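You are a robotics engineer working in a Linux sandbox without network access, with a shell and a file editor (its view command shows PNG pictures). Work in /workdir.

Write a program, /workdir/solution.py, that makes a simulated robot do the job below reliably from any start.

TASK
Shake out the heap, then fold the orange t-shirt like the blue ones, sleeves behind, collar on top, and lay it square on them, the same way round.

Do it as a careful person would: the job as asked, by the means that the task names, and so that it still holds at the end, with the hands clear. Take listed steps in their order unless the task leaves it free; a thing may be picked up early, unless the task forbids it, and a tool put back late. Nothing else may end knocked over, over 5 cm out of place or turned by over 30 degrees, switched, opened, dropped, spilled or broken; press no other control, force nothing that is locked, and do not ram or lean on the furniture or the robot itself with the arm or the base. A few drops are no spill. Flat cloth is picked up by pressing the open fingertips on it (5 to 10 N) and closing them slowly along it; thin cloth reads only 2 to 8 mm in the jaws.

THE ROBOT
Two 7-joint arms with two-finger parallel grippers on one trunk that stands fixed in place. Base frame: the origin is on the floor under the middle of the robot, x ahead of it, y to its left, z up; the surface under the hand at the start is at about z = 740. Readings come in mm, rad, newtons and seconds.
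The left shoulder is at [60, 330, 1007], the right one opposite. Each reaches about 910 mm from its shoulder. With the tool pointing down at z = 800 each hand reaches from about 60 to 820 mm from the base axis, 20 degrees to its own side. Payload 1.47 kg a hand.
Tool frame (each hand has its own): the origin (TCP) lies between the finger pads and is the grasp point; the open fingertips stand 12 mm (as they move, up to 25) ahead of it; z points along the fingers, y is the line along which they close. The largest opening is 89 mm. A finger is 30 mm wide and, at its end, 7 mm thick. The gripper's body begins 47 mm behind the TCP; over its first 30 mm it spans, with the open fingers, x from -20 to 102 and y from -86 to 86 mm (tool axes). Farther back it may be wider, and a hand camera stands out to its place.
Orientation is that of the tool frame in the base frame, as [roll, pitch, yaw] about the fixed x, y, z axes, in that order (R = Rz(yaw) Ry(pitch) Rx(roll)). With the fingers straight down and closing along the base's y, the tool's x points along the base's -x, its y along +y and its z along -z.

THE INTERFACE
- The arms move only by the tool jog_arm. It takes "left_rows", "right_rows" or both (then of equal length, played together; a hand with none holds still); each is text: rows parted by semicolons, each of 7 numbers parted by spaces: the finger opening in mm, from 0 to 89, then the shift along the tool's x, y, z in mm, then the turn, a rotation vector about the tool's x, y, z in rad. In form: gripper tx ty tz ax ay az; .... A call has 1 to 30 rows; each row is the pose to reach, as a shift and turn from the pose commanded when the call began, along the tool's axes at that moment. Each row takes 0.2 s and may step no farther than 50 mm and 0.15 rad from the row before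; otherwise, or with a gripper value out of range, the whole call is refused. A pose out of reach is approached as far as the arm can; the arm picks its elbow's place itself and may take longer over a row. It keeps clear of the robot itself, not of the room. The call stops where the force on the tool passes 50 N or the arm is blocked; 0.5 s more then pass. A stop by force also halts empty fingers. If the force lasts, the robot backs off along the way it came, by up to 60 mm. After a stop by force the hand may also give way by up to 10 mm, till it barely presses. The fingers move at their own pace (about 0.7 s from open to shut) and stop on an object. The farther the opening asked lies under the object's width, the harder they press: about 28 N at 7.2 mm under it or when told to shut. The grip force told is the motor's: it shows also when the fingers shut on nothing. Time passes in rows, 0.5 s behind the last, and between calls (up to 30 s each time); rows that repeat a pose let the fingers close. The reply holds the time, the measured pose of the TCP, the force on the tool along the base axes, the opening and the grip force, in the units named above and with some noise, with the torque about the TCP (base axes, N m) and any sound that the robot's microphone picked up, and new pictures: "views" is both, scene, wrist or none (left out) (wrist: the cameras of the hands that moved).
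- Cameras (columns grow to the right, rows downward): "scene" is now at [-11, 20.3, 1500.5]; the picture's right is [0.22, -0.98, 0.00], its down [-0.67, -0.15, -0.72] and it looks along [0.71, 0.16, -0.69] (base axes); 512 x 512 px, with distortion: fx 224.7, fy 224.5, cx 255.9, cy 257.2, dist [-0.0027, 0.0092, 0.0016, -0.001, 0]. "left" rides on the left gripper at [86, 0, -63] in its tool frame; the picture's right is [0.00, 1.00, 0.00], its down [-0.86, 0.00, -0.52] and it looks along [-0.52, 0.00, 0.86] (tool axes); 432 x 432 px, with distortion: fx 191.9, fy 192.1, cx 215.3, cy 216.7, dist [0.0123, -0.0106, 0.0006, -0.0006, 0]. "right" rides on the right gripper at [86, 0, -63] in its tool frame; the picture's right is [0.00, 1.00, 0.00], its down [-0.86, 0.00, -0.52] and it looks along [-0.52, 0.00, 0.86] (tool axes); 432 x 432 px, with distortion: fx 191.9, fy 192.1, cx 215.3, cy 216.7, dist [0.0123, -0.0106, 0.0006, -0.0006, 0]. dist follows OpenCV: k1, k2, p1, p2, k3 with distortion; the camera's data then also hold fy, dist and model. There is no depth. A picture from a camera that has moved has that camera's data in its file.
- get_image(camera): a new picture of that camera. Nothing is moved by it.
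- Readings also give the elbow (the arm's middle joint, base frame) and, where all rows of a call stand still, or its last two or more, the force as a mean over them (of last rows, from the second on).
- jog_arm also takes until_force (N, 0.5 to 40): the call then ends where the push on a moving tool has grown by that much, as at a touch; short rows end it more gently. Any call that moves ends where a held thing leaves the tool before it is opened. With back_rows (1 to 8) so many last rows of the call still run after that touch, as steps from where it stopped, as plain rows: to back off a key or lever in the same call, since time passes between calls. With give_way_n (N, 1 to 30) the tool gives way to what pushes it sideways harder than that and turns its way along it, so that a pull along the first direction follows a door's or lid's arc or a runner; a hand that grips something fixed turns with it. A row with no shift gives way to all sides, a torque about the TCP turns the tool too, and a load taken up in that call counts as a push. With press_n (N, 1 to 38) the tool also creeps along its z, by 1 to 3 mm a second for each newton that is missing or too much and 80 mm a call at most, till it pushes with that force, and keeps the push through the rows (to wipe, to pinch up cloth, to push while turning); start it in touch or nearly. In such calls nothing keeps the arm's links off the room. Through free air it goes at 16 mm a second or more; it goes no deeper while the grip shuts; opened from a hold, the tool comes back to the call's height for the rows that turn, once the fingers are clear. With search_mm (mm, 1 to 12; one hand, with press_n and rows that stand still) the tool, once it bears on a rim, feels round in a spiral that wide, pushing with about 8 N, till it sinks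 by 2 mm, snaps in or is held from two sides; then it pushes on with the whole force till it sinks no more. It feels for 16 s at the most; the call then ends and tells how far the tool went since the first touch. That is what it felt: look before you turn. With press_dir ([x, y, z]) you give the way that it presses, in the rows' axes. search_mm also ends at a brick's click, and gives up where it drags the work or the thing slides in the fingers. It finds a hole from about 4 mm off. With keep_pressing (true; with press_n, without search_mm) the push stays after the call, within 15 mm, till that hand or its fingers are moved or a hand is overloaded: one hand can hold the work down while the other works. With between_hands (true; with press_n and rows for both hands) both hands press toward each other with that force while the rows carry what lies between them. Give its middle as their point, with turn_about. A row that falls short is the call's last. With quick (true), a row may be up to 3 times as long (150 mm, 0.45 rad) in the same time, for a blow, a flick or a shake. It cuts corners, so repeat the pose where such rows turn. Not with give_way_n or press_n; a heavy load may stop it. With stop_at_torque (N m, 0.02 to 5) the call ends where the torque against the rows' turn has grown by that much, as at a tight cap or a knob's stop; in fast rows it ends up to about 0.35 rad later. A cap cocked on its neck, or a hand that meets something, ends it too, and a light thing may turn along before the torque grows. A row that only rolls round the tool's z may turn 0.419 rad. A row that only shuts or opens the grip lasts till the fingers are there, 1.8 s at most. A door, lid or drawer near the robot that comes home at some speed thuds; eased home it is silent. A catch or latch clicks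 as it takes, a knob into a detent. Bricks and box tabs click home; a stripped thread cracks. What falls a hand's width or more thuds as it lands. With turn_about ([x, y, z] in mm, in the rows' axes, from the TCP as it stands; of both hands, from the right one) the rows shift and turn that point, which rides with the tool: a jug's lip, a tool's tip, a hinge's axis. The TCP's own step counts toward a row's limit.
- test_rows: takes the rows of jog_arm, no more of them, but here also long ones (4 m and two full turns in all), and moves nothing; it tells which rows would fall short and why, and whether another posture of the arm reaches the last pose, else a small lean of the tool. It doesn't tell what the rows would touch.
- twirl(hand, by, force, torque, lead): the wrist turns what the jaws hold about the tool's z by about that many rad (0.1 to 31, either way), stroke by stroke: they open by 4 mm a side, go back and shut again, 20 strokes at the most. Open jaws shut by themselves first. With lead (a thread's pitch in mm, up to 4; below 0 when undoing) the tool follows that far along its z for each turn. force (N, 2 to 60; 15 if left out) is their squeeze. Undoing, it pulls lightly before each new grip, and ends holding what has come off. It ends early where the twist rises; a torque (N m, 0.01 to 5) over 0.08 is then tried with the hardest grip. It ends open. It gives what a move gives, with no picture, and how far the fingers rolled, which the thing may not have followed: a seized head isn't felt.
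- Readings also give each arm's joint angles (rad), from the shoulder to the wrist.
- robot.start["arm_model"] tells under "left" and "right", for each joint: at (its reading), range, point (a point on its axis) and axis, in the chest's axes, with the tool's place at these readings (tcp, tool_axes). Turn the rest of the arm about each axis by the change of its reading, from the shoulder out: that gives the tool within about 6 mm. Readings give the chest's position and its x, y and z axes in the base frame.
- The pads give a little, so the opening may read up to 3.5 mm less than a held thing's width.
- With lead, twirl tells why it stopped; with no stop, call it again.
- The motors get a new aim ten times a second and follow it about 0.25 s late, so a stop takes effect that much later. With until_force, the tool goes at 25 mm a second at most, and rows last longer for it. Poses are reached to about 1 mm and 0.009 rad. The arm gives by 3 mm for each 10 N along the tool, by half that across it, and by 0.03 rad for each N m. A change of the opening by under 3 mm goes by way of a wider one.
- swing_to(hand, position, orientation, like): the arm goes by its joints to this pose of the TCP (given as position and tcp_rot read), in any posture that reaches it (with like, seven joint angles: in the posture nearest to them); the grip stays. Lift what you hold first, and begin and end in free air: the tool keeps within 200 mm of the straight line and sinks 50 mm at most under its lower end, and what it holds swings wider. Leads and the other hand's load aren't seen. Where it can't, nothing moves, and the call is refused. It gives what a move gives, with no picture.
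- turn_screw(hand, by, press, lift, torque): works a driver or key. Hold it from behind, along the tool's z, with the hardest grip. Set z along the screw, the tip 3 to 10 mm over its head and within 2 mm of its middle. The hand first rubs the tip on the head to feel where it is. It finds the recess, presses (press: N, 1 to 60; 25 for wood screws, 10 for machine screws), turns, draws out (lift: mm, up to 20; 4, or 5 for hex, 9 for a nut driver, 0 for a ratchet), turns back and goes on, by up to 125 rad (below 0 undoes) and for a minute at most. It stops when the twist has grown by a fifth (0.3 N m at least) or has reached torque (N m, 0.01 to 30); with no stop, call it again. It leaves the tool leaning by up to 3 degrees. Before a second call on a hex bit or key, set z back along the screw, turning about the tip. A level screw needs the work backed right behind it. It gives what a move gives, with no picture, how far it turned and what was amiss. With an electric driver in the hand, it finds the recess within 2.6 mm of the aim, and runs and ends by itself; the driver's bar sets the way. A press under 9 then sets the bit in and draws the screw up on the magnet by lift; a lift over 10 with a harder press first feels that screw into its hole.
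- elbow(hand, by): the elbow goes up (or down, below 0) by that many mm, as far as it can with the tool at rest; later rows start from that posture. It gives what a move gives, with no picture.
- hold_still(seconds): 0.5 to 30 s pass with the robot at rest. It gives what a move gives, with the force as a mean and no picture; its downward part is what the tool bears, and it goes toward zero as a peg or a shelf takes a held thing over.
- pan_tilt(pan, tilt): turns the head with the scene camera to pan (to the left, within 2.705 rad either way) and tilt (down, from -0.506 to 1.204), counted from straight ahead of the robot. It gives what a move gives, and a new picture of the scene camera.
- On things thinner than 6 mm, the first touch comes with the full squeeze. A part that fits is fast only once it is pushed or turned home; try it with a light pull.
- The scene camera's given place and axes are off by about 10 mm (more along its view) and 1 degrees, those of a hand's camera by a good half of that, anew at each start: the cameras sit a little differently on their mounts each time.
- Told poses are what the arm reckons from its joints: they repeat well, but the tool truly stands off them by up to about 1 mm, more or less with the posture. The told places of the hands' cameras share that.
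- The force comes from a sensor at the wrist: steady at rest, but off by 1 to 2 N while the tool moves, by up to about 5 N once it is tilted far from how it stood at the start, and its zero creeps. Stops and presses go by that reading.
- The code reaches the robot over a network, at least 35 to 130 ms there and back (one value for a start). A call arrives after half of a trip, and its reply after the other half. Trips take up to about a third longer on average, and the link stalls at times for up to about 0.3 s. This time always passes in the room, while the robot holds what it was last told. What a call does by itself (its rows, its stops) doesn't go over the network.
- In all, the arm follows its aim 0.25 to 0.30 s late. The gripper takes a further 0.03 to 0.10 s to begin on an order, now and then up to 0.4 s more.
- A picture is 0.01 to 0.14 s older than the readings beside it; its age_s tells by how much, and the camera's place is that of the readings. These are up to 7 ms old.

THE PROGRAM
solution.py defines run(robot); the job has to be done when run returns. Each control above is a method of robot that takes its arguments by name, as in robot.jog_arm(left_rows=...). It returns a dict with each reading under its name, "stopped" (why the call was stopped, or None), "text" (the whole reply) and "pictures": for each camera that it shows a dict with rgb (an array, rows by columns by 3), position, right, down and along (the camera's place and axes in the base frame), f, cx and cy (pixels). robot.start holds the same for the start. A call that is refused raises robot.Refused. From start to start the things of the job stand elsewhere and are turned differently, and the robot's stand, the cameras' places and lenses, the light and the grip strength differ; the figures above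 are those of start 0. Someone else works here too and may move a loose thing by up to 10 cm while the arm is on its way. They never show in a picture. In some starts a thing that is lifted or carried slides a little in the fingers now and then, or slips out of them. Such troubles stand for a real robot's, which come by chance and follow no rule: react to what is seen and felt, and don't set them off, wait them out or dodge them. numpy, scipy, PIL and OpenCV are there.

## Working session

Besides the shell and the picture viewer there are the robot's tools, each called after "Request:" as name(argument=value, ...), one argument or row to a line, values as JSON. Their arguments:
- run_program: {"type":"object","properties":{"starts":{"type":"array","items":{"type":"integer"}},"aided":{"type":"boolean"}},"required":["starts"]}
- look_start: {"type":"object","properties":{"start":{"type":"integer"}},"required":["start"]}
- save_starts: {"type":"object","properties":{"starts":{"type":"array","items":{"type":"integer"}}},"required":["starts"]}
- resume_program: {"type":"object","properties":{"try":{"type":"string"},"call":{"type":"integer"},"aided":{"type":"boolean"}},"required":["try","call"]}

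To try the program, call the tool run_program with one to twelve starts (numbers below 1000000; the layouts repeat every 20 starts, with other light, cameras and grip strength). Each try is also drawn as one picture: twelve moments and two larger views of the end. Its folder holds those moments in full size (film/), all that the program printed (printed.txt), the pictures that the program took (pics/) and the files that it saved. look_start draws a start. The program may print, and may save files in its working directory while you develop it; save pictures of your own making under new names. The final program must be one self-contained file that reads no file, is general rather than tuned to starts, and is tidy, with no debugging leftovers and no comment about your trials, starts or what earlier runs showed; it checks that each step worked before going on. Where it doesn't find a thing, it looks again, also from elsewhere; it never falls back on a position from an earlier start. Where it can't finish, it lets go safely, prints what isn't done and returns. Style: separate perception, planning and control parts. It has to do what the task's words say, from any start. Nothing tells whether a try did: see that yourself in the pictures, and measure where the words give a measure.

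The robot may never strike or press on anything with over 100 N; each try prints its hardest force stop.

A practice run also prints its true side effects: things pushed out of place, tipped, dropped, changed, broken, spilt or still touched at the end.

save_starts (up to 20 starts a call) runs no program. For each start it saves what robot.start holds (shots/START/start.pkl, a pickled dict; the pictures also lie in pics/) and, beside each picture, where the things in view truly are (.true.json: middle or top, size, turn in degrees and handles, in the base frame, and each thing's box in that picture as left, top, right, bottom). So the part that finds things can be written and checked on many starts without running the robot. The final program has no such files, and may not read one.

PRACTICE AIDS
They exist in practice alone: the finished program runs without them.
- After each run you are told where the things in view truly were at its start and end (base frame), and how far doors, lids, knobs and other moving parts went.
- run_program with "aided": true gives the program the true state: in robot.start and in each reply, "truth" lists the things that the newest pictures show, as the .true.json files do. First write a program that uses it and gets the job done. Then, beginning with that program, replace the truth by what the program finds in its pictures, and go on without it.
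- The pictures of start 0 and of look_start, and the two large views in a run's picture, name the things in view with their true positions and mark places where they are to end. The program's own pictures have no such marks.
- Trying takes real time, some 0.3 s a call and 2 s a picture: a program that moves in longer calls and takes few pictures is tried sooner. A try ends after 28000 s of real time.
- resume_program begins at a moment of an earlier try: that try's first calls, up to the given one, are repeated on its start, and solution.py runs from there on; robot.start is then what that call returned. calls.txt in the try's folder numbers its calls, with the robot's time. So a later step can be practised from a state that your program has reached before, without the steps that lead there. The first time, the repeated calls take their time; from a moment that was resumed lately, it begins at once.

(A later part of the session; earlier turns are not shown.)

View /workdir/pics/a.png

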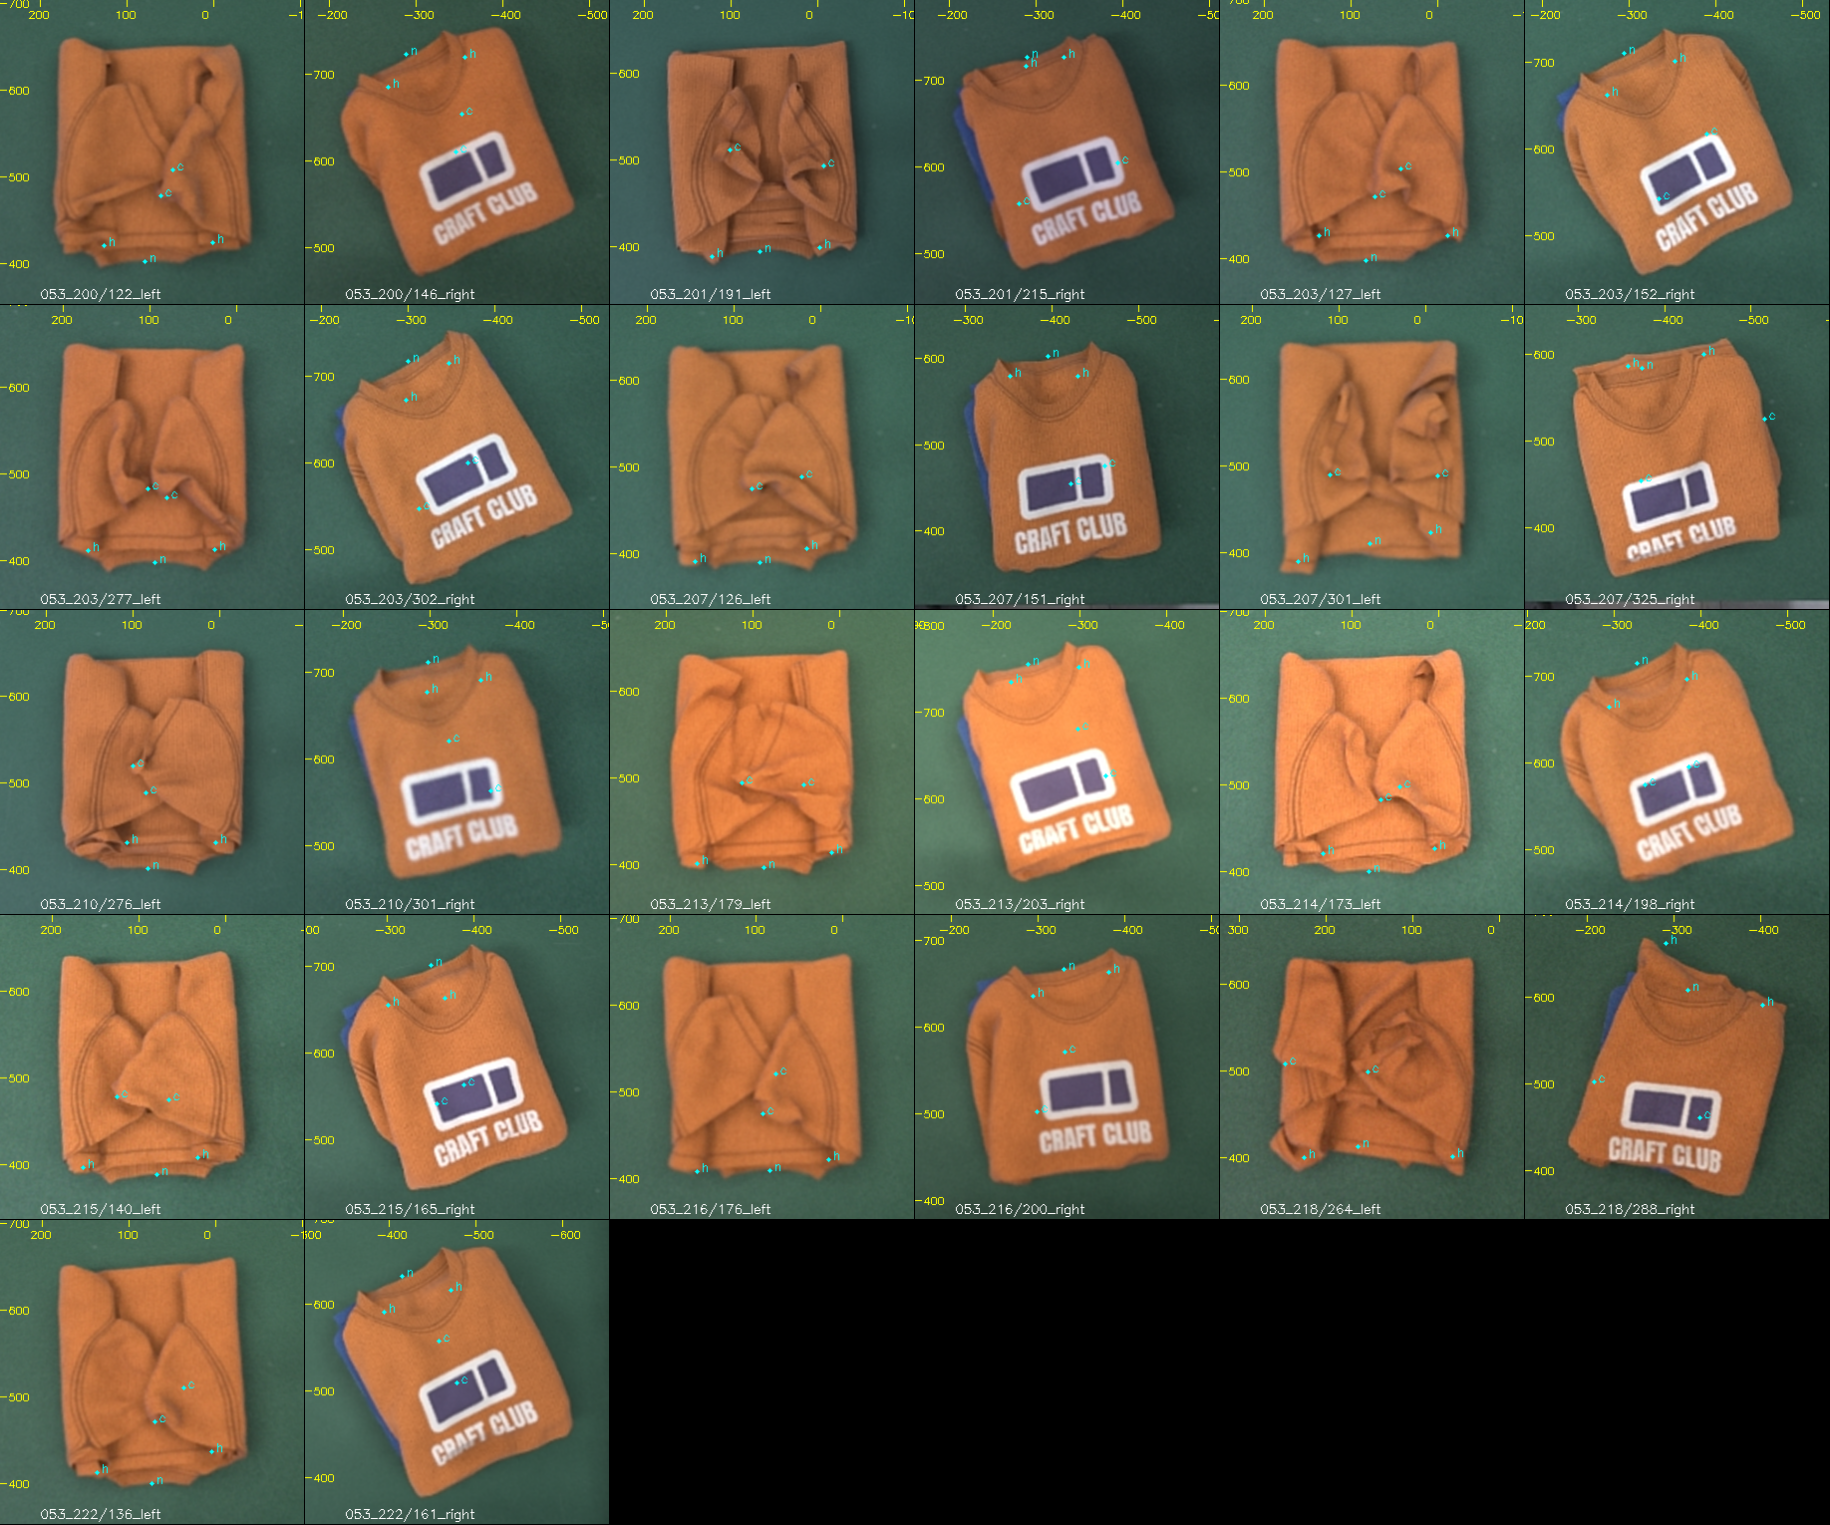

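```bash
cd /workdir; cat src/h_task.py src/g_plan.py
```

```text
# ---------------------------------------------------------------------------------------
# The job
# ---------------------------------------------------------------------------------------

PATIENCE = 1500                 # seconds after which no new attempt is begun
ATTEMPTS = 12


class Job:
    def __init__(self, robot):
        self.hands = Hands(robot)
        self.arms = self.hands.arms
        self.lane = 100.0           # the shirt is worked on along this y, clear of the pile
        self.heaps = 0
        self.pile_points = None
        self.pile = None            # the pile as last measured
        self.home = None            # the pile's frame before it was turned
        self.on_pile = False

    # -- looking ------------------------------------------------------------------------

    def spot(self, colour):
        """The points of the pile's top shirt, as the head's camera sees them."""
        self.hands.park(*HANDS)
        for pan in (0.0, -0.5, 0.5):
            blob = colour_blob(self.hands.glance(pan), colour, TABLE_Z + 40)[2]
            if blob is not None:
                return MAP_XY[blob]
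        raise Setback('the pile is nowhere to be seen')

    def measure_pile(self, colour):
        for height in (440, 520):
            middle = self.spot(colour).mean(0)
            pile = find_pile([self.hands.look(middle + [0, aside], height, 'right') for aside in (-90, 90)], colour)
            if pile:
                return pile
        raise Setback('no folded shirt shows on the pile')

    def survey(self, z=TABLE_Z + 4):
        """Find the shirt with the head's camera, then look at it from above."""
        self.hands.park(*HANDS)
        for pan in (0.0, -0.5, 0.5):
            scene = self.hands.glance(pan)
            top = TopView([scene], z)
            if top.area > 8000:
                top = TopView([self.hands.look((top.points.min(0) + top.points.max(0)) / 2), scene], z)
                if top.area > 8000:
                    return top
        raise Setback('the shirt is nowhere to be seen')

    def can_pinch(self, hand, grasp):
        return can_pinch(hand, grasp, self.hands.table, self.pile_points)

    # -- shaking out --------------------------------------------------------------------

    def shake_and_trail(self, hand, low):
        """Shake the shirt by one point, then draw it out to the left with its lowest point trailing."""
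        high = Goal((500, 0, TABLE_Z + 630), SIDE[hand] * np.pi)
        tip = self.arms.state[hand][:3]
        self.hands.carry({hand: [Goal(tip + [0, 0, 130]), high]}, step=80)
        dip = Goal(np.add(high.tip, [0, 0, -95]))
        self.hands.carry({hand: [dip, high, dip, high, dip] + [high] * 4}, step=100)
        self.hands.carry({hand: [Goal((500, 610 - low, TABLE_Z + low))]})

    def pinch_trailing_end(self, hand):
        rightward = np.array([0, -1.0])
        rough = shirt_in(self.hands.glance()).extreme(rightward)
        self.arms.move({hand: [Goal(at(rough - [40, 20], TABLE_Z + 190), SIDE[hand] * np.pi, 60, (0.25, 0))]},
                       step=120)
        top = shirt_in(self.hands.view(hand))
        grasp = tip_grasp(top, top.extreme(rightward, rough, 120))
        if not self.can_pinch(hand, grasp):
            raise Setback('the end of the shirt is out of reach')
        self.hands.pinch({hand: grasp})

    def hang_heap(self, top):
        """Go from lowest point to lowest point, to two corners that are far apart."""
        hand, grasp = plan_heap_grasp(top, self.can_pinch, self.heaps)
        self.heaps += 1
        self.hands.pinch({hand: grasp})
        self.shake_and_trail(hand, 200 if hand == 'left' else 330)
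        self.hands.open(*HANDS)
        self.hands.park(*HANDS)
        self.pinch_trailing_end('left')
        self.shake_and_trail('left', 250)
        self.pinch_trailing_end('right')
        span = Span(self.hands)
        span.width = 380
        span.go((470, self.lane + 40, 1150, 0), step=60)

    def hang_by_cuffs(self, grasps):
        self.hands.pinch(grasps)
        span = Span(self.hands)
        span.width = min(span.width - 30, 410)
        span.go((*span.middle[:2], TABLE_Z + 120, span.angle), (470, self.lane + 40, 1190, 0), step=60)

    def hang_by_hem(self, grasps):
        """Lift the shirt by two corners; tells whether they are as far apart as those of a hem."""
        self.hands.pinch(grasps)
        span = Span(self.hands)
        span.width = min(span.width, 300) - 10
        span.go((*span.middle[:2], TABLE_Z + 200, span.angle), (500, self.lane, 1260, 0), step=60)
        return 305 < span.tighten(430, 45) < 395

    def shake_and_lay(self):
        span = Span(self.hands)
        span.tighten(580, 15)
        span.shake()
        y, end = self.lane + 40, np.interp(span.width, [500, 550], [750, 700])
        span.go((295, y, 1160, 0), (295, y, 1160, 0), (end - 90, y, 795, 0), (end, y, 780, 0))
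        self.hands.open(*HANDS)

    def shake_by_hem(self):
        span = Span(self.hands)
        span.width = min(span.width, HEM_SPAN)
        span.shake()
        return span

    def change_hands(self, span):
        """Put the shirt down face up with its hem to the left, and take each corner with the other hand."""
        quarter, start, end = np.pi / 2, self.lane - 220, 100
        span.go((540, start, 1260, quarter), (540, start + 25, TABLE_Z + 330, quarter),
                (540, end, TABLE_Z + 22, quarter))
        corners = [self.arms.state[hand][:2].copy() for hand in HANDS]
        self.hands.let_go({hand: np.array([0, 1.0]) for hand in HANDS})
        self.hands.open(*HANDS)
        top = shirt_in(self.hands.look((540, end - 40), 400))
        corners = [top.extreme(np.array([way, 1.0]), corner) for way, corner in zip((-1, 1), corners)]
        self.hands.park(*HANDS)
        return self.hang_by_hem(plan_hem_grasps(top, corners, -quarter, (np.pi, -np.pi)))

    def lay_face_down(self):
        """Lay the shirt out by its hem, which stays in the hands; returns its frame, or None."""
        hem = np.array([840, self.lane])
        span = self.shake_by_hem()
        face_up = shows_print(TopView([self.hands.glance()], TABLE_Z + 150))
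        for _ in range(3):
            if face_up:
                if not self.change_hands(span):
                    break
                span = self.shake_by_hem()
            span.go(*[(350, self.lane, 1260, 0)] * 2)
            span.go((390, self.lane, 1200, 0), (770, self.lane, 830, 0), (*hem, 800, 0), step=110)
            top = shirt_in(self.hands.glance())
            (frame, fit), face_up = find_laid_out(top, hem), shows_print(top)
            if fit > 0.905 and shoulder_drop(top, frame) < 50 and not face_up:
                return frame
            span.go((600, self.lane, 1050, 0), (500, self.lane, 1260, 0), step=60)
            if fit < 0.885:
                break
            span.shake()
        return None

    def spread(self):
        """Lift and lay the shirt by ever better corners, until it can be laid out by its hem."""
        kind = None
        for _ in range(6):
            top = self.survey()
            lies = [lie for lie in recognise(top) if lie.kind != kind]
            kind, grasps = plan_lift(top, lies, self.can_pinch)
            self.hands.park(*HANDS)
            if kind is None:
                self.hang_heap(top)
            elif kind == 'cuffs':
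                self.hang_by_cuffs(grasps)
            elif not self.hang_by_hem(grasps):
                kind = None
            elif frame := self.lay_face_down():
                return frame
            self.shake_and_lay()
        raise Setback('the shirt does not shake out')

    # -- folding ------------------------------------------------------------------------

    def look_at_folds(self, frame, hand=None, z=TABLE_Z + 4):
        return shirt_in(self.hands.look(frame.world((0, 120)), 380, hand), z)

    def fold_in_half(self, frame):
        half = Span(self.hands).width / 2
        self.hands.turn_over({hand: (at(frame.world((SIDE[hand] * half, 20)), TABLE_Z + 18),
                                     self.arms.state[hand][3] + frame.angle) for hand in HANDS}, tilt=0.24)
        self.hands.let_go({hand: -frame.v for hand in HANDS}, opening=18)
        self.hands.open(*HANDS)
        top = self.look_at_folds(frame)
        frame, length = find_half_folded(top, frame)
        if abs(length - HEM[1] / 2) > 22:
            raise Setback('the fold in half is askew')
        return frame, top

    def fold_side(self, hand, frame, top, wanted):
        """Turn a side over by its sleeve, see where its crease is, and draw that in to its place."""
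        side = SIDE[hand]
        grasp = plan_side_grasp(top, frame, side)
        self.hands.park(OTHER[hand])
        u, v = frame.local(self.hands.pinch({hand: grasp})[hand])
        over = frame.world((2 * side * CREASE - u, v))
        self.hands.turn_over({hand: (at(over, TABLE_Z + 34), self.arms.state[hand][3])}, rise=0.35, tilt=0)
        crease = find_crease(shirt_in(self.hands.glance(), TABLE_Z + 14), frame, side)
        end = over + grasp.inward * plan_draw_in(crease, wanted)
        self.hands.carry({hand: [Goal(at(end, TABLE_Z + 28), lean=-grasp.inward * 0.5)]}, step=20)
        self.hands.let_go({hand: grasp.inward}, opening=18)
        self.hands.open(hand)

    def fold(self, frame):
        frame, top = self.fold_in_half(frame)
        self.fold_side('left', frame, top, CREASE)
        top = self.look_at_folds(frame, 'right', TABLE_Z + 12)
        excess = (find_crease(top, frame, SIDE['left']) or CREASE) - CREASE
        self.fold_side('right', frame, top, CREASE - 0.6 * excess)
        return frame

    # -- stacking -----------------------------------------------------------------------

    def turn_pile(self, target):
        self.hands.park('left')
        self.hands.push('right', plan_push(self.pile, target))
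        self.pile = self.pile._replace(frame=target)

    def bring_pile_within_reach(self):
        for _ in range(3):
            self.pile = self.measure_pile(is_blue)
            target = plan_pile_turn(self.pile)
            if target is None:
                return
            self.home = self.home or self.pile.frame
            self.turn_pile(target)
        raise Setback('the pile is out of reach')

    def turn_pile_back(self):
        for _ in range(3):
            if self.home is None or abs(wrap(self.home.angle - self.pile.frame.angle)) < 0.17:
                return
            self.turn_pile(self.home)
            self.pile = self.pile._replace(frame=self.measure_pile(is_orange if self.on_pile else is_blue).frame)
        raise Setback('the pile does not turn')

    def pick_up(self, top, packet):
        """Hang the packet by both ends of its fold; returns how far apart the hands hold it."""
        grasps = plan_packet_grasps(top, packet)
        left, right = (grasps[hand].edge for hand in HANDS)
        fold, apart = Frame((left + right) / 2, packet.frame.angle), distance(left, right)
        self.hands.park(*HANDS)
        self.hands.pinch({'right': grasps['right']})
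        self.hands.carry({'right': [Goal(self.arms.state['right'][:3] + [0, 0, 6], lean=fold.u * 0.45)]})
        self.arms.move({'left': [Goal(at(left + fold.u * 70, 900), grasps['left'].yaw, 50)]}, step=120)
        self.hands.pinch({'left': grasps['left']})
        held = packet.length - PACKET_GRIP
        stations = [(-PACKET_GRIP - back, TABLE_Z + up, 0)
                    for back, up in ((10, 40), (90, 150), (170, held), (190, held + 75))]
        self.hands.carry(plan_packet_way(fold, apart, stations, self.hands.table), step=35)
        return apart

    def lay_on_pile(self, packet, apart):
        """Lay the hanging packet on the pile collar first, which turns it face up, and stroke its fold flat."""
        def way(*stations, grip=None):
            stations = [(v, self.pile.top + up, lean) for v, up, lean in stations]
            return plan_packet_way(self.pile.frame, apart, stations, self.hands.table, grip)

        half, hang = packet.length / 2, packet.length - 12
        end = PACKET_GRIP + 3 - half
        self.on_pile = True
        self.hands.carry(way((half, hang + 28, 0.55), (half + OVERSHOOT - 12, hang + 22, 0.6),
                             (half + OVERSHOOT - 12, hang - 32, 0.6)), step=30)
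        self.hands.carry(way((half - 38, hang - 46, 0.55), (half - 0.52 * hang, 0.58 * hang, 0.45),
                             (end + 25, 41, 0.3), (end, 22, 0.28)), step=25)
        self.arms.move(way((end - 10, 25, 0.22), (end - 21, 25, 0.1), (end - 27, 16, 0), (end - 64, 15, 0), grip=24),
                       step=12)
        self.hands.open(*HANDS)

    def stack(self, frame):
        self.bring_pile_within_reach()
        top = self.look_at_folds(frame, z=TABLE_Z + 12)
        packet = find_packet(top, frame.angle)
        if max(abs(packet.width - self.pile.width), abs(packet.length - self.pile.length)) > 35 or packet.fill < 0.88:
            raise Setback('the folds are askew')
        self.lay_on_pile(packet, self.pick_up(top, packet))
        fault = find_fault(self.measure_pile(is_orange), self.pile)
        if fault:
            raise Setback(f'the shirt {fault}')
        if has_moved(self.pile, self.hands.look(self.pile.frame.origin, 440, 'right')):
            raise Setback('the pile has moved from under the shirt')

    # -- beginning and ending an attempt ------------------------------------------------

    def put_down(self):
        """Lower whatever is still held onto the table, and let go of it."""
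        held = [hand for hand in HANDS if self.hands.holds(hand) and self.arms.tip(hand)[2] > TABLE_Z + 130]
        free = [hand for hand in HANDS if hand not in held]
        self.hands.open(*free)
        if held:
            self.hands.park(*free)
            shift = (550, self.lane) - np.mean([self.arms.state[hand][:2] for hand in held], 0)
            self.arms.move({hand: [Goal(at(self.arms.state[hand][:2] + shift, z))
                                   for z in (self.arms.state[hand][2], TABLE_Z + 100)] for hand in held})
            self.hands.open(*held)

    def fetch_from_pile(self):
        middle = self.survey(self.pile.top).deepest()
        hand = 'left' if middle[1] > 0 else 'right'
        self.hands.park(OTHER[hand])
        self.hands.pinch_from_above(hand, middle)
        self.hands.carry({hand: [Goal(at(middle, TABLE_Z + 550))]})
        self.put_down()
        self.on_pile = False

    def attempt(self):
        if self.hands.table is None:
            self.hands.calibrate()
        if self.on_pile:
            self.fetch_from_pile()
        self.pile_points = self.spot(is_blue)
        self.lane = max(100.0, self.pile_points[:, 1].max() + 300)
        self.stack(self.fold(self.spread()))

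    def succeeds(self, step):
        try:
            step()
        except (Setback, self.hands.robot.Refused, ValueError) as setback:
            print(f'Setback: {setback}.')
            self.put_down()
            return False
        return True


def run(robot):
    job = Job(robot)
    try:
        done = any(job.succeeds(job.attempt) for _ in range(ATTEMPTS) if job.arms.readings['time_s'] < PATIENCE)
    except Breakdown as breakdown:
        print(f'Breakdown: {breakdown}.')
        job.put_down()
        done = False
    if not done:
        print('Not done: the orange t-shirt does not lie neatly folded on the pile.')
    if not job.succeeds(job.turn_pile_back):
        print('Not done: the pile may not be turned back to how it stood.')
    job.hands.park(*HANDS)
# ---------------------------------------------------------------------------------------
# Planning
# ---------------------------------------------------------------------------------------

HEM_GRIP = 16                   # a hem is held this far in from its corners
HEM_SPAN = 315
CREASE = 106                    # the turned-over sides end this far from the middle line
SIDE_GRIP = 127                 # a side is turned over by its edge this far below the neck
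PACKET_INSET = 28               # the folded shirt is held this far in from the ends of its fold
PACKET_GRIP = 39                # so much of that fold goes into the jaws
PACKET_YAW = {'left': 0.5 * np.pi, 'right': -1.5 * np.pi}
OVERSHOOT = 55                  # the hanging shirt is carried this far past the pile's collar
REACH = 900                     # from a shoulder to the fingertips
PUSH_AT = 50                    # pushed on its side this far from its middle towards the collar,
PIVOT = 155                     # the pile turns about a point this far from it the other way
TAPER = 0.07                    # the pile's sides close in towards its collar


def yaw_near(way, wanted):
    """The yaw nearest to `wanted` at which the jaws close along `way`."""
    yaw = heading(way) - np.pi / 2
    return yaw + np.pi * np.round((wanted - yaw) / np.pi)


def corner_drop(hand, state, spread):
    """How far the lowest corner of fingers that are `spread` apart lies below their middle."""
    return abs(tool_rotation(hand, state).as_matrix()[2, :2]) @ [15, spread / 2]


def tip_grasp(top, tip, depth=22):
    """A pinch at a point that stands out from the cloth."""
    inward = unit(top.points[distance(top.points, tip) < 55].mean(0) - tip)
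    return Grasp(tip, inward, depth, 5)


def can_pinch(hand, grasp, table, pile_points):
    x, y = grasp.edge - grasp.inward * 25
    return (table[0] + 5 < x and table[2] < y < table[3] and distance(pile_points, (x, y)).min() > 35
            and level_lean(hand, at(grasp.edge, TABLE_Z), grasp.inward) is not None)


def plan_heap_grasp(top, can_pinch, skip):
    """The hand and pinch for the heap's most outstanding tip, passing over `skip` of them."""
    tips = top.outline[np.argsort(-distance(top.outline, top.points.mean(0)))]
    choices = []
    while len(tips):
        grasp = tip_grasp(top, tips[0])
        choices += [(hand, grasp) for hand in HANDS if can_pinch(hand, grasp)][:1]
        tips = tips[distance(tips, tips[0]) > 50]
    if not choices:
        raise Setback('the shirt is out of reach')
    return choices[skip % len(choices)]


def left_first(points, facing=0.0):
    return sorted(points, key=lambda point: -point @ perp(direction(facing)))


def plan_cuff_grasps(top, cuffs):
    return {hand: tip_grasp(top, cuff) for hand, cuff in zip(HANDS, left_first(cuffs))}


def plan_hem_grasps(top, corners, facing=0.0, yaws=(0.5 * np.pi, -1.2 * np.pi)):
    """Pinches just inside both corners of the hem, for a span that faces that way."""
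    left, right = left_first(corners, facing)
    along = unit(left - right)
    inward = perp(along) * np.sign(perp(along) @ (top.points.mean(0) - left))
    return {hand: Grasp(corner - SIDE[hand] * along * HEM_GRIP, inward,
                        yaw=yaw_near(inward, yaw), least=ONE_LAYER)
            for hand, corner, yaw in zip(HANDS, (left, right), yaws)}


def plan_lift(top, lies, can_pinch):
    """The kind of the first pair of corners that both hands can pinch, and those pinches."""
    for kind, corners in lies:
        grasps = {'hem': plan_hem_grasps, 'cuffs': plan_cuff_grasps}[kind](top, corners)
        if all(can_pinch(hand, grasp) for hand, grasp in grasps.items()):
            return kind, grasps
    return None, None


def plan_side_grasp(top, frame, side):
    """The pinch on a sleeve that takes the whole side of the half-folded shirt with it."""
    edge = top.edge(frame.world((side * 200, SIDE_GRIP)), side * frame.u, span=90)
    if edge is None:
        raise Setback('a side of the shirt is not where it should be')
    return Grasp(edge, -side * frame.u, 22, 4)


def plan_draw_in(crease, wanted):
    """How far to draw a turned-over side inward, given that its crease rolls out again once let go."""
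    slack = 0 if crease is None else crease - CREASE
    return 2 * np.clip(12 + 1.5 * slack + CREASE - wanted, 0, 28)


def plan_packet_grasps(top, packet):
    """Pinches through all layers at both ends of the packet's fold."""
    frame = packet.frame
    u, v = frame.local(top.points).T
    right, left = np.percentile(u[v > packet.length - 50], [0.5, 99.5])
    return {hand: Grasp(frame.world((end - SIDE[hand] * PACKET_INSET, packet.length)), -frame.v, PACKET_GRIP,
                        thickness=8, yaw=PACKET_YAW[hand] + frame.angle, dip=0.34, least=3.5)
            for hand, end in zip(HANDS, (left, right))}


def plan_packet_way(frame, apart, stations, table, grip=None):
    """Goals for the hands at the packet's fold; each station has v, z and a lean along v.

    The hands lean apart, but the right one leans inward rather than over the table's edge.
    """
    def goal(hand, v, z, lean):
        xy = frame.world((SIDE[hand] * apart / 2, v))
        sideways = -0.25 if hand == 'left' else np.interp(xy[1] - table[2], [140, 205], [-0.3, 0.25])
        yaw, lean = PACKET_YAW[hand] + frame.angle, frame.v * lean + frame.u * sideways
        return Goal(at(xy, z + corner_drop(hand, np.r_[xy, z, yaw, lean], 0)), yaw, grip, lean)

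    return {hand: [goal(hand, *station) for station in stations] for hand in HANDS}


def turned(frame, angle):
    """Where the pile's frame gets to when it is pushed round by an angle."""
    return Frame(frame.world((0, -PIVOT)) + direction(frame.angle + angle) * PIVOT, frame.angle + angle)


def plan_pile_turn(pile):
    """The frame to which the pile has to turn for the left hand to reach over its collar, or None."""
    def need(frame):
        over = frame.world((pile.width / 2 - PACKET_INSET, pile.length / 2 + OVERSHOOT))
        return distance(at(over, pile.top + pile.length - 15), SHOULDERS['left'])

    if need(pile.frame) < REACH:
        return None
    frames = [turned(pile.frame, angle) for angle in np.arange(0.1, 1.0, 0.02)]
    return next((frame for frame in frames if need(frame) < REACH - 15), frames[-1])


def plan_push(pile, target):
    """The way of the right hand's open fingers that pushes the pile round into the `target` frame."""
    angle = wrap(target.angle - pile.frame.angle)
    side = -np.sign(angle)
    drift = target.origin - turned(pile.frame, angle).origin
    way = []
    for share, gap in [(0, 19)] + [(share, 0) for share in np.linspace(0, 1, 5)] + [(1, 19)]:
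        frame = turned(pile.frame, share * angle)
        xy = frame.world((side * (pile.width / 2 + 15 + gap), PUSH_AT)) + share * drift
        yaw, lean = frame.angle - side * TAPER - np.pi / 2, -frame.u * (0.3 if side > 0 else 0)
        way.append(Goal(at(xy, TABLE_Z - 4 + corner_drop('right', np.r_[xy, TABLE_Z, yaw, lean], 80)), yaw, 65, lean))
    return way
```

```bash
cd /workdir; cat dev/hang.py; cat dev/lays.py
```

```text
# hang.py run: scene pictures cropped round the shirt, and the last picture
from core import *
ims=[]
for r in sys.argv[1:]:
    fs=sorted(glob.glob(r+'/*.pkl'))
    for f in fs:
        v=load(f)
        if v.name=='scene' and 'spot' not in v.tag:
            m=largest_blob(ndimage.binary_opening(is_orange(v.rgb),iterations=2));c=np.argwhere(m).mean(0).astype(int)
            im=cv2.resize(np.pad(v.rgb,((60,60),(60,60),(0,0)))[c[0]:c[0]+120,c[1]:c[1]+120],(310,310),interpolation=cv2.INTER_CUBIC)
            cv2.putText(im,f[8:-10].replace('start',''),(4,14),0,0.45,(255,255,0));ims.append(im)
    v=load(fs[-1]);t=TopView([v],795);m=(t.points.max(0)+t.points.min(0))/2;R=175
    c=Canvas(v,(m[0]-R,m[0]+R,m[1]-R,m[1]+R),1.13,795,'');c.truth(v);ims.append(c.im)
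sheet(ims,6)
# lays.py runs: jaw readings and shape measures of each lay-down
from core import *
import re
def shape(p):
    u,v=p.outline.T
    def w(k):
        s=abs(v-k)<5;return u[s].max(),-u[s].min()
    near=[-v[(abs(u-k)<8)&(v<0)].min() if ((abs(u-k)<8)&(v<0)).any() else 0 for k in (80,0,-80)]
    return 'notch %3.0f %3.0f'%(near[0]-near[1],near[2]-near[1]),'half-widths sh %3.0f %3.0f mid %3.0f %3.0f fold %3.0f %3.0f'%(*w(55),*w(-10),*w(-85))
for r in sys.argv[1:]:
    last=[];rec=[]
    for l in open(r+'/log.txt'):
        m=re.match(r'(\d+) pic (\w+)',l)
        if m: last.append(f'{r}/{int(m[1]):03d}_{m[2]}.pkl')
        if l.startswith('NOTE find_packet'):
            rec=[];t=TopView([load(last[-1])],752);pk=find_packet(t,0);u,v=pk.frame.local(t.points).T
            e=[v[abs(u-k)<8].max() for k in (75,0,-75)];pn='pk %3.0f prot %2.0f %2.0f'%(pk.width,e[0]-e[1],e[2]-e[1])
        if re.search(r'\] (pinch_once/pinch/pick_up|reach/pick_up|reach/lay_on)',l):
            w=re.findall(r' w([\d.]+) F\[(.*?)\]',l)
            if len(w)==2 and float(w[0][0])<20: rec.append(f'{w[0][0]}/{w[1][0]}'+('(%.1f)'%((eval(w[1][1])[1]-eval(w[0][1])[1])/2) if 'reach/pick' in l else ''))
        if l.startswith('NOTE find_fault'):
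            p=find_pile([load(f) for f in last[-2:]],is_orange)
            print(last[-1][8:-10].replace('start',''),pn,*shape(p),'fill %.3f'%(cv2.contourArea(p.outline.astype(np.float32))/p.width/p.length),'top %.0f'%p.top,'pu %3.0f'%p.print[0],*rec[:3])
```

```bash
cd /workdir; cat src/d_pile.py src/f_skills.py
```

```text
Pile = namedtuple('Pile', 'frame width length top print outline')
Pile.__doc__ = """The top shirt of the pile: `frame` is at its middle, with v towards its collar.

`top` is the height of its print; the print's middle and the outline are given in that frame.
"""


def colour_blob(view, colour, z):
    """The picture laid on the plane z, the cells seen there, and the shirt of that colour or None."""
    rgb, seen = rectify(view, z)
    mask = colour(rgb) & seen
    blob = ndimage.binary_dilation(largest_blob(ndimage.binary_opening(mask, iterations=2)), iterations=6, mask=mask)
    return rgb, seen, blob if blob.sum() * CELL ** 2 > 15000 else None


def pile_masks(view, colour, z):
    """A folded shirt, the frame of its print and the words below that; None unless all are in view."""
    rgb, seen, blob = colour_blob(view, colour, z)
    if blob is None:
        return None
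    hull = draw([cv2.convexHull(MAP_XY[blob].astype(np.float32))[:, 0]])
    paleness = channels(rgb).min(0)
    white = hull & (paleness > (np.median(paleness[blob]) + np.percentile(paleness[hull], 97)) / 2)
    shirt = ndimage.binary_fill_holes(ndimage.binary_closing(blob | white, iterations=2))
    patch = largest_blob(ndimage.binary_opening(ndimage.binary_fill_holes(white), iterations=6))
    if not patch.any() or not seen[ndimage.binary_dilation(shirt, iterations=3)].all():
        return None
    gap = ndimage.distance_transform_edt(~patch) * CELL
    words = white & (gap > 6) & (gap < 40) & ndimage.binary_erosion(shirt, iterations=3)
    return (shirt, patch, words) if words.any() else None


def find_pile(views, colour):
    """The pile's top shirt from two views, whose parallax gives its height; None if it is hidden."""
    level = TABLE_Z + 55
    masks = [pile_masks(view, colour, level) for view in views]
    if None in masks:
        return None
    spots = [MAP_XY[patch].mean(0) for _, patch, _ in masks]
    slopes = [(view.position[:2] - spot) / (view.position[2] - level) for view, spot in zip(views, spots)]
    closing = slopes[0] - slopes[1]
    top = level + (spots[1] - spots[0]) @ closing / (closing @ closing)
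    masks = [pile_masks(view, colour, top - 14) for view in views]
    if None in masks:
        return None
    shirt, patch = masks[0][0] & masks[1][0], MAP_XY[masks[0][1] | masks[1][1]]
    if not shirt.any():
        return None
    up = np.linalg.eigh(np.cov(patch.T))[1][:, 0]
    up *= np.sign(up @ (patch.mean(0) - MAP_XY[masks[0][2] | masks[1][2]].mean(0)))
    middle, angle, size = bounding_box(MAP_XY[shirt], heading(up))
    frame = Frame(middle, angle)
    return Pile(frame, *size, top, frame.local(patch.mean(0)), frame.local(outline(shirt)))


def bulge(shirt):
    """How far anything stands out from the two sides and the fold of a folded shirt."""
    u, v = shirt.outline.T
    sides = abs(v + 20) < 0.35 * shirt.length
    edges = ((u, sides & (u > 0)), (-u, sides & (u < 0)), (-v, (abs(u) < 0.4 * shirt.width) & (v < 0)))
    return max(out.max() - np.median(out[edge]) if edge.any() else np.inf for out, edge in edges)


def find_fault(shirt, pile):
    """What keeps the shirt that was laid on the pile from being neat, or None."""
    size, wanted = np.array([shirt.width, shirt.length]), np.array([pile.width, pile.length])
    border = pile.frame.local(shirt.frame.world(shirt.outline))
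    shift = shirt.print - pile.print - (0, (shirt.length - pile.length) / 2)
    faults = {
        'is not of the size of the blue ones': abs(size - wanted).max() > 21,
        'is not square on the pile': (abs(np.r_[border.min(0) + wanted / 2, border.max(0) - wanted / 2]).max() > 21
                                      or abs(wrap(shirt.frame.angle - pile.frame.angle)) > 0.12),
        'is not a rectangle': cv2.contourArea(shirt.outline.astype(np.float32)) < 0.86 * size.prod(),
        'has something sticking out': bulge(shirt) > 14,
        'does not show its collar in the middle': abs(shift[0]) > 18 or abs(shift[1]) > 25,
        'is not smooth': shirt.top - pile.top > 48}
    return next((fault for fault, found in faults.items() if found), None)


def has_moved(pile, view):
    """Whether blue cloth shows outside the place where the pile was."""
    rgb, seen = rectify(view, pile.top - 14)
    blue = abs(pile.frame.local(MAP_XY[ndimage.binary_opening(is_blue(rgb) & seen)]))
    beyond = (blue - [pile.width / 2, pile.length / 2]).max(1)
    return np.count_nonzero((beyond > 15) & (beyond < 110)) * CELL ** 2 > 800


# ---------------------------------------------------------------------------------------
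# Control: looking, pinching and letting go
# ---------------------------------------------------------------------------------------

EMPTY_JAWS = 0.55
ONE_LAYER = 1.45                # the jaws read less than this on a single layer of cloth
PINCH_FORCE = 7
ELBOW_UP = [-0.2, -0.5, 0.0, 2.2, 0.0, 1.4, -0.2]
Grasp = namedtuple('Grasp', 'edge inward depth thickness yaw dip least', defaults=(18, 3, None, 0.0, EMPTY_JAWS))
Grasp.__doc__ = """A pinch of the last `depth` mm of cloth at `edge`, closing along `inward`.

The outer finger dips by the angle `dip`, and the shut jaws have to read more than `least`.
"""


class Setback(Exception):
    """A step did not work, and the shirt has to be looked at afresh."""


class Breakdown(Exception):
    """The robot cannot go on."""


def shirt_in(view, z=TABLE_Z + 4):
    top = TopView([view], z)
    if top.area < 2000:
        raise Setback('the shirt is not in view')
    return top


def closing_yaw(hand, way):
    """The yaw near the middle of the wrist's range at which the jaws close along `way`."""
    yaw = heading(way) - np.pi / 2
    return yaw + np.pi * np.round((SIDE[hand] * (np.pi + 0.3) - yaw) / np.pi)


def level_lean(hand, tip, closing):
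    """The least lean that reaches `tip` and keeps both fingertips at one height."""
    way = perp(closing)
    way *= np.sign(way @ (tip[:2] - SHOULDERS[hand][:2]))
    for angle in np.arange(0, 0.9, 0.02):
        if stretch(hand, tip, pointing(way * angle)) < 0.99:
            return way * angle
    return None


class Hands:
    """The robot's basic skills with cloth."""

    def __init__(self, robot):
        self.robot, self.arms = robot, Arms(robot)
        self.fixes = {name: np.zeros(6) for name in HANDS + ('scene',)}
        self.table, self.pan = None, None

    def view(self, name):
        return View(name, self.robot.get_image(camera=name)['pictures'][name], self.fixes[name])

    def glance(self, pan=0.0):
        """A view of the table from the head."""
        if pan != self.pan:
            self.robot.pan_tilt(pan=pan, tilt=0.8)
            self.pan = pan
        return self.view('scene')

    def parked(self, hand):
        return Goal((400, 400 * SIDE[hand], 1050), np.pi * SIDE[hand], 40)

    def park(self, *hands):
        """Take hands out of the way, and bring arms that have wandered back to elbow-up."""
        hands = [hand for hand in hands if distance(self.arms.state[hand][:3], self.parked(hand).tip) > 5]
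        if hands:
            self.arms.move({hand: [self.parked(hand)] for hand in hands}, step=120)
        for hand in hands:
            if np.abs(np.array(self.arms.readings[hand + '_joint angles']) - ELBOW_UP).max() > 0.7:
                self.arms.swing(hand, self.parked(hand), ELBOW_UP)

    def calibrate(self):
        views = []
        for (x, y, z), yaw, lean in (((430, 350, 1060), 0.5, 0), ((400, 400, 900), 1, 0.1),
                                     ((430, 380, 920), 1.5, 0), ((520, 350, 1060), 1, 0.45)):
            self.arms.move({hand: [Goal((x, y * SIDE[hand], z), yaw * np.pi * SIDE[hand], 89, (lean, 0))]
                            for hand in HANDS}, step=120)
            views += [self.view(hand) for hand in HANDS]
        self.fixes, self.table = calibrate(views + [self.glance()])

    def look(self, centre, height=480, hand=None):
        """The table round `centre`, seen from `height` above it by a hand's camera."""
        hand = hand or ('left' if centre[1] > -40 else 'right')
        tip = (np.clip(centre[0] - 55 - 0.1 * height, 300, 600), centre[1], TABLE_Z + height - 112)
        self.park(*HANDS)
        self.arms.move({hand: [Goal(tip, np.pi * SIDE[hand], 89, (0.35, 0))]}, step=120)
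        return self.view(hand)

    def holds(self, hand, least=EMPTY_JAWS):
        return self.arms.grip[hand] == 0 and least < self.arms.width(hand) < 30

    def carry(self, goals, step=45.0):
        """Move hands that hold the cloth, and make sure that they still do."""
        self.arms.reach(goals, step)
        if not all(map(self.holds, goals)):
            raise Setback('the cloth slipped out of the fingers')

    def pinch(self, grasps):
        """Pinch until each hand has cloth, deeper after a miss; returns the points that are held."""
        held = {}
        for _ in range(3):
            for hand, edge in self.pinch_once(grasps).items():
                if self.holds(hand, grasps[hand].least):
                    held[hand] = edge + grasps[hand].inward * grasps[hand].depth
            grasps = {hand: grasp._replace(depth=grasp.depth + 8) for hand, grasp in grasps.items() if hand not in held}
            if not grasps:
                return held
            self.let_go({hand: -grasp.inward for hand, grasp in grasps.items()})
        raise Setback('the fingers did not get the cloth')

    def pinch_once(self, grasps, floor=TABLE_Z, margin=14):
        """Pinch up the cloth's edge, with the outer finger sweeping in along the bare table."""
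        poses = {}
        for hand, grasp in grasps.items():
            lean = level_lean(hand, at(grasp.edge + grasp.inward * 10, floor), grasp.inward)
            if lean is None:
                raise Setback('the cloth is out of reach')
            yaw = closing_yaw(hand, grasp.inward) if grasp.yaw is None else grasp.yaw
            poses[hand] = yaw, lean, grasp.depth + margin + 7

        def goal(hand, edge, height, shut=0.0):
            grasp, (yaw, lean, opening) = grasps[hand], poses[hand]
            sine = np.sin(np.linalg.norm(lean))
            opening *= 1 - shut
            xy = edge + grasp.inward * (grasp.depth - opening / 2) + unit(lean) * min(25 * sine, 10)
            step = opening / 2 * np.sin(grasp.dip)
            z = floor + 15 * sine + max(step + 1, grasp.thickness - step) + height
            return Goal(at(xy, z), yaw, opening, lean + grasp.inward * grasp.dip)

        if not self.arms.reach({hand: [goal(hand, grasp.edge, 56)] for hand, grasp in grasps.items()}, step=100):
            raise Setback('the hand could not get over the cloth')
        if any(self.arms.width(hand) < 10 for hand in grasps):
            raise Breakdown('the fingers do not open')
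        edges = {}
        for hand, grasp in grasps.items():
            close_up = TopView([self.view(hand)], floor + grasp.thickness)
            edges[hand] = close_up.edge(grasp.edge, -grasp.inward)
            if edges[hand] is None:
                raise Setback('the cloth is not where it was')
        self.arms.move({hand: [goal(hand, edges[hand], 16), goal(hand, edges[hand], 0)]
                        for hand, grasp in grasps.items()}, step=40)
        strokes = (0, 0, 0.04, 0.28, 0.52, 0.76, 0.92, 1)
        self.arms.move({hand: [goal(hand, edges[hand], 0, shut) for shut in strokes]
                        for hand, grasp in grasps.items()}, press_n=PINCH_FORCE)
        return edges

    def pinch_from_above(self, hand, xy):
        """Pinch up cloth that lies at an unknown height."""
        yaw = closing_yaw(hand, perp(xy - SHOULDERS[hand][:2]))
        self.arms.move({hand: [Goal(at(xy, TABLE_Z + 125), yaw, 50)]}, step=100)
        self.arms.move({hand: [Goal(at(xy, TABLE_Z))]}, step=6, until_force=4)
        lean = self.arms.state[hand][4:]
        self.arms.move({hand: [Goal(None, None, grip, lean) for grip in (50, 50, 40, 30, 20, 10, 0)]},
                       press_n=PINCH_FORCE)
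        if not self.holds(hand):
            raise Setback('the fingers did not get the cloth')

    def push(self, hand, way):
        """Come down beside a thing at the first goal, push it along the others and lift off."""
        def raised(goal, height):
            return goal._replace(tip=goal.tip + [0, 0, height])

        if self.arms.move({hand: [raised(way[0], 150), raised(way[0], 60)]}, step=100):
            self.arms.move({hand: way[:1]}, step=6, until_force=6)
        short = self.arms.state[hand][2] - way[0].tip[2]
        if short > 9:
            raise Setback('the hand could not get beside the pile')
        self.arms.move({hand: [raised(goal, short + 1) for goal in way[1:]]}, step=12)
        self.arms.move({hand: [raised(way[-1], 150)]})

    def let_go(self, away, opening=22, slide=30):
        """Open a little and draw each hand out level, which strokes the pinched edge flat."""
        goals = {}
        for hand, way in away.items():
            tip, lean = self.arms.state[hand][:3], self.arms.state[hand][4:]
            goals[hand] = [Goal(tip + at(way * along, up), None, opening, lean)
                           for along, up in ((2, 1), (4, 2), (slide / 2, 2), (slide, 3), (slide + 10, 45))]
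        self.arms.move(goals, step=45)

    def turn_over(self, moves, rise=0.3, tilt=0.55):
        """Carry pinched edges over in an arc; `moves` has each hand's end point and yaw."""
        goals = {}
        for hand, (end, yaw) in moves.items():
            start = self.arms.state[hand]
            chord = end - start[:3]
            goals[hand] = []
            for angle in np.linspace(0, np.pi, 6)[1:]:
                share = (1 - np.cos(angle)) / 2
                height = rise * np.linalg.norm(chord) * np.sin(angle) + 10 * (share < 1)
                lean = start[4:] * (1 - share) - unit(chord[:2]) * tilt * share
                goals[hand].append(Goal(start[:3] + chord * share + [0, 0, height],
                                        start[3] + (yaw - start[3]) * share, None, lean))
        self.carry(goals, step=35)

    def open(self, *hands):
        """Let go of whatever is held, and lift the hands off it."""
        goals = {}
        for hand in hands:
            tip, lean = self.arms.state[hand][:3], self.arms.state[hand][4:]
            goals[hand] = [Goal(grip=40)] * 2 + [Goal(at(tip, max(tip[2], TABLE_Z + 160)), lean=lean)]
        if goals:
            self.arms.move(goals, step=60)


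class Span:
    """Both hands, holding the cloth between them."""

    def __init__(self, hands):
        self.hands, self.arms = hands, hands.arms
        left, right = (self.arms.state[hand][:3] for hand in HANDS)
        self.middle, self.width = (left + right) / 2, distance(left[:2], right[:2])
        self.angle = heading(left - right) - np.pi / 2
        self.yaws = {hand: self.arms.state[hand][3] - self.angle for hand in HANDS}

    def goals(self, stations):
        """Each station has the (x, y, z) of the middle and the way that the span faces."""
        return {hand: [Goal(at((x, y) + perp(direction(angle)) * SIDE[hand] * self.width / 2, z),
                            SIDE[hand] * np.clip(SIDE[hand] * (self.yaws[hand] + angle), 0.2, 5.0))
                       for x, y, z, angle in stations] for hand in HANDS}

    def go(self, *stations, step=45.0):
        way = []
        for station in stations:
            legs = int(abs(station[3] - self.angle) / 0.4) + 1
            way += list(np.linspace(np.r_[self.middle, self.angle], station, legs + 1)[1:])
            self.middle, self.angle = np.array(station[:3], float), station[3]
        self.hands.carry(self.goals(way), step)

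    def tighten(self, widest, slack):
        """Part the hands until the cloth is taut, then ease it by `slack`; returns the taut width."""
        self.width = widest
        self.arms.move(self.goals([(*self.middle, self.angle)]), step=6, until_force=3)
        taut = distance(*(self.arms.tip(hand) for hand in HANDS))
        self.width = taut - slack
        self.go((*self.middle, self.angle))
        return taut

    def shake(self):
        high = (*self.middle, self.angle)
        low = (*(self.middle + [25, 0, -70]), self.angle)
        self.go(high, low, high, low, high, high, high, step=100)
```

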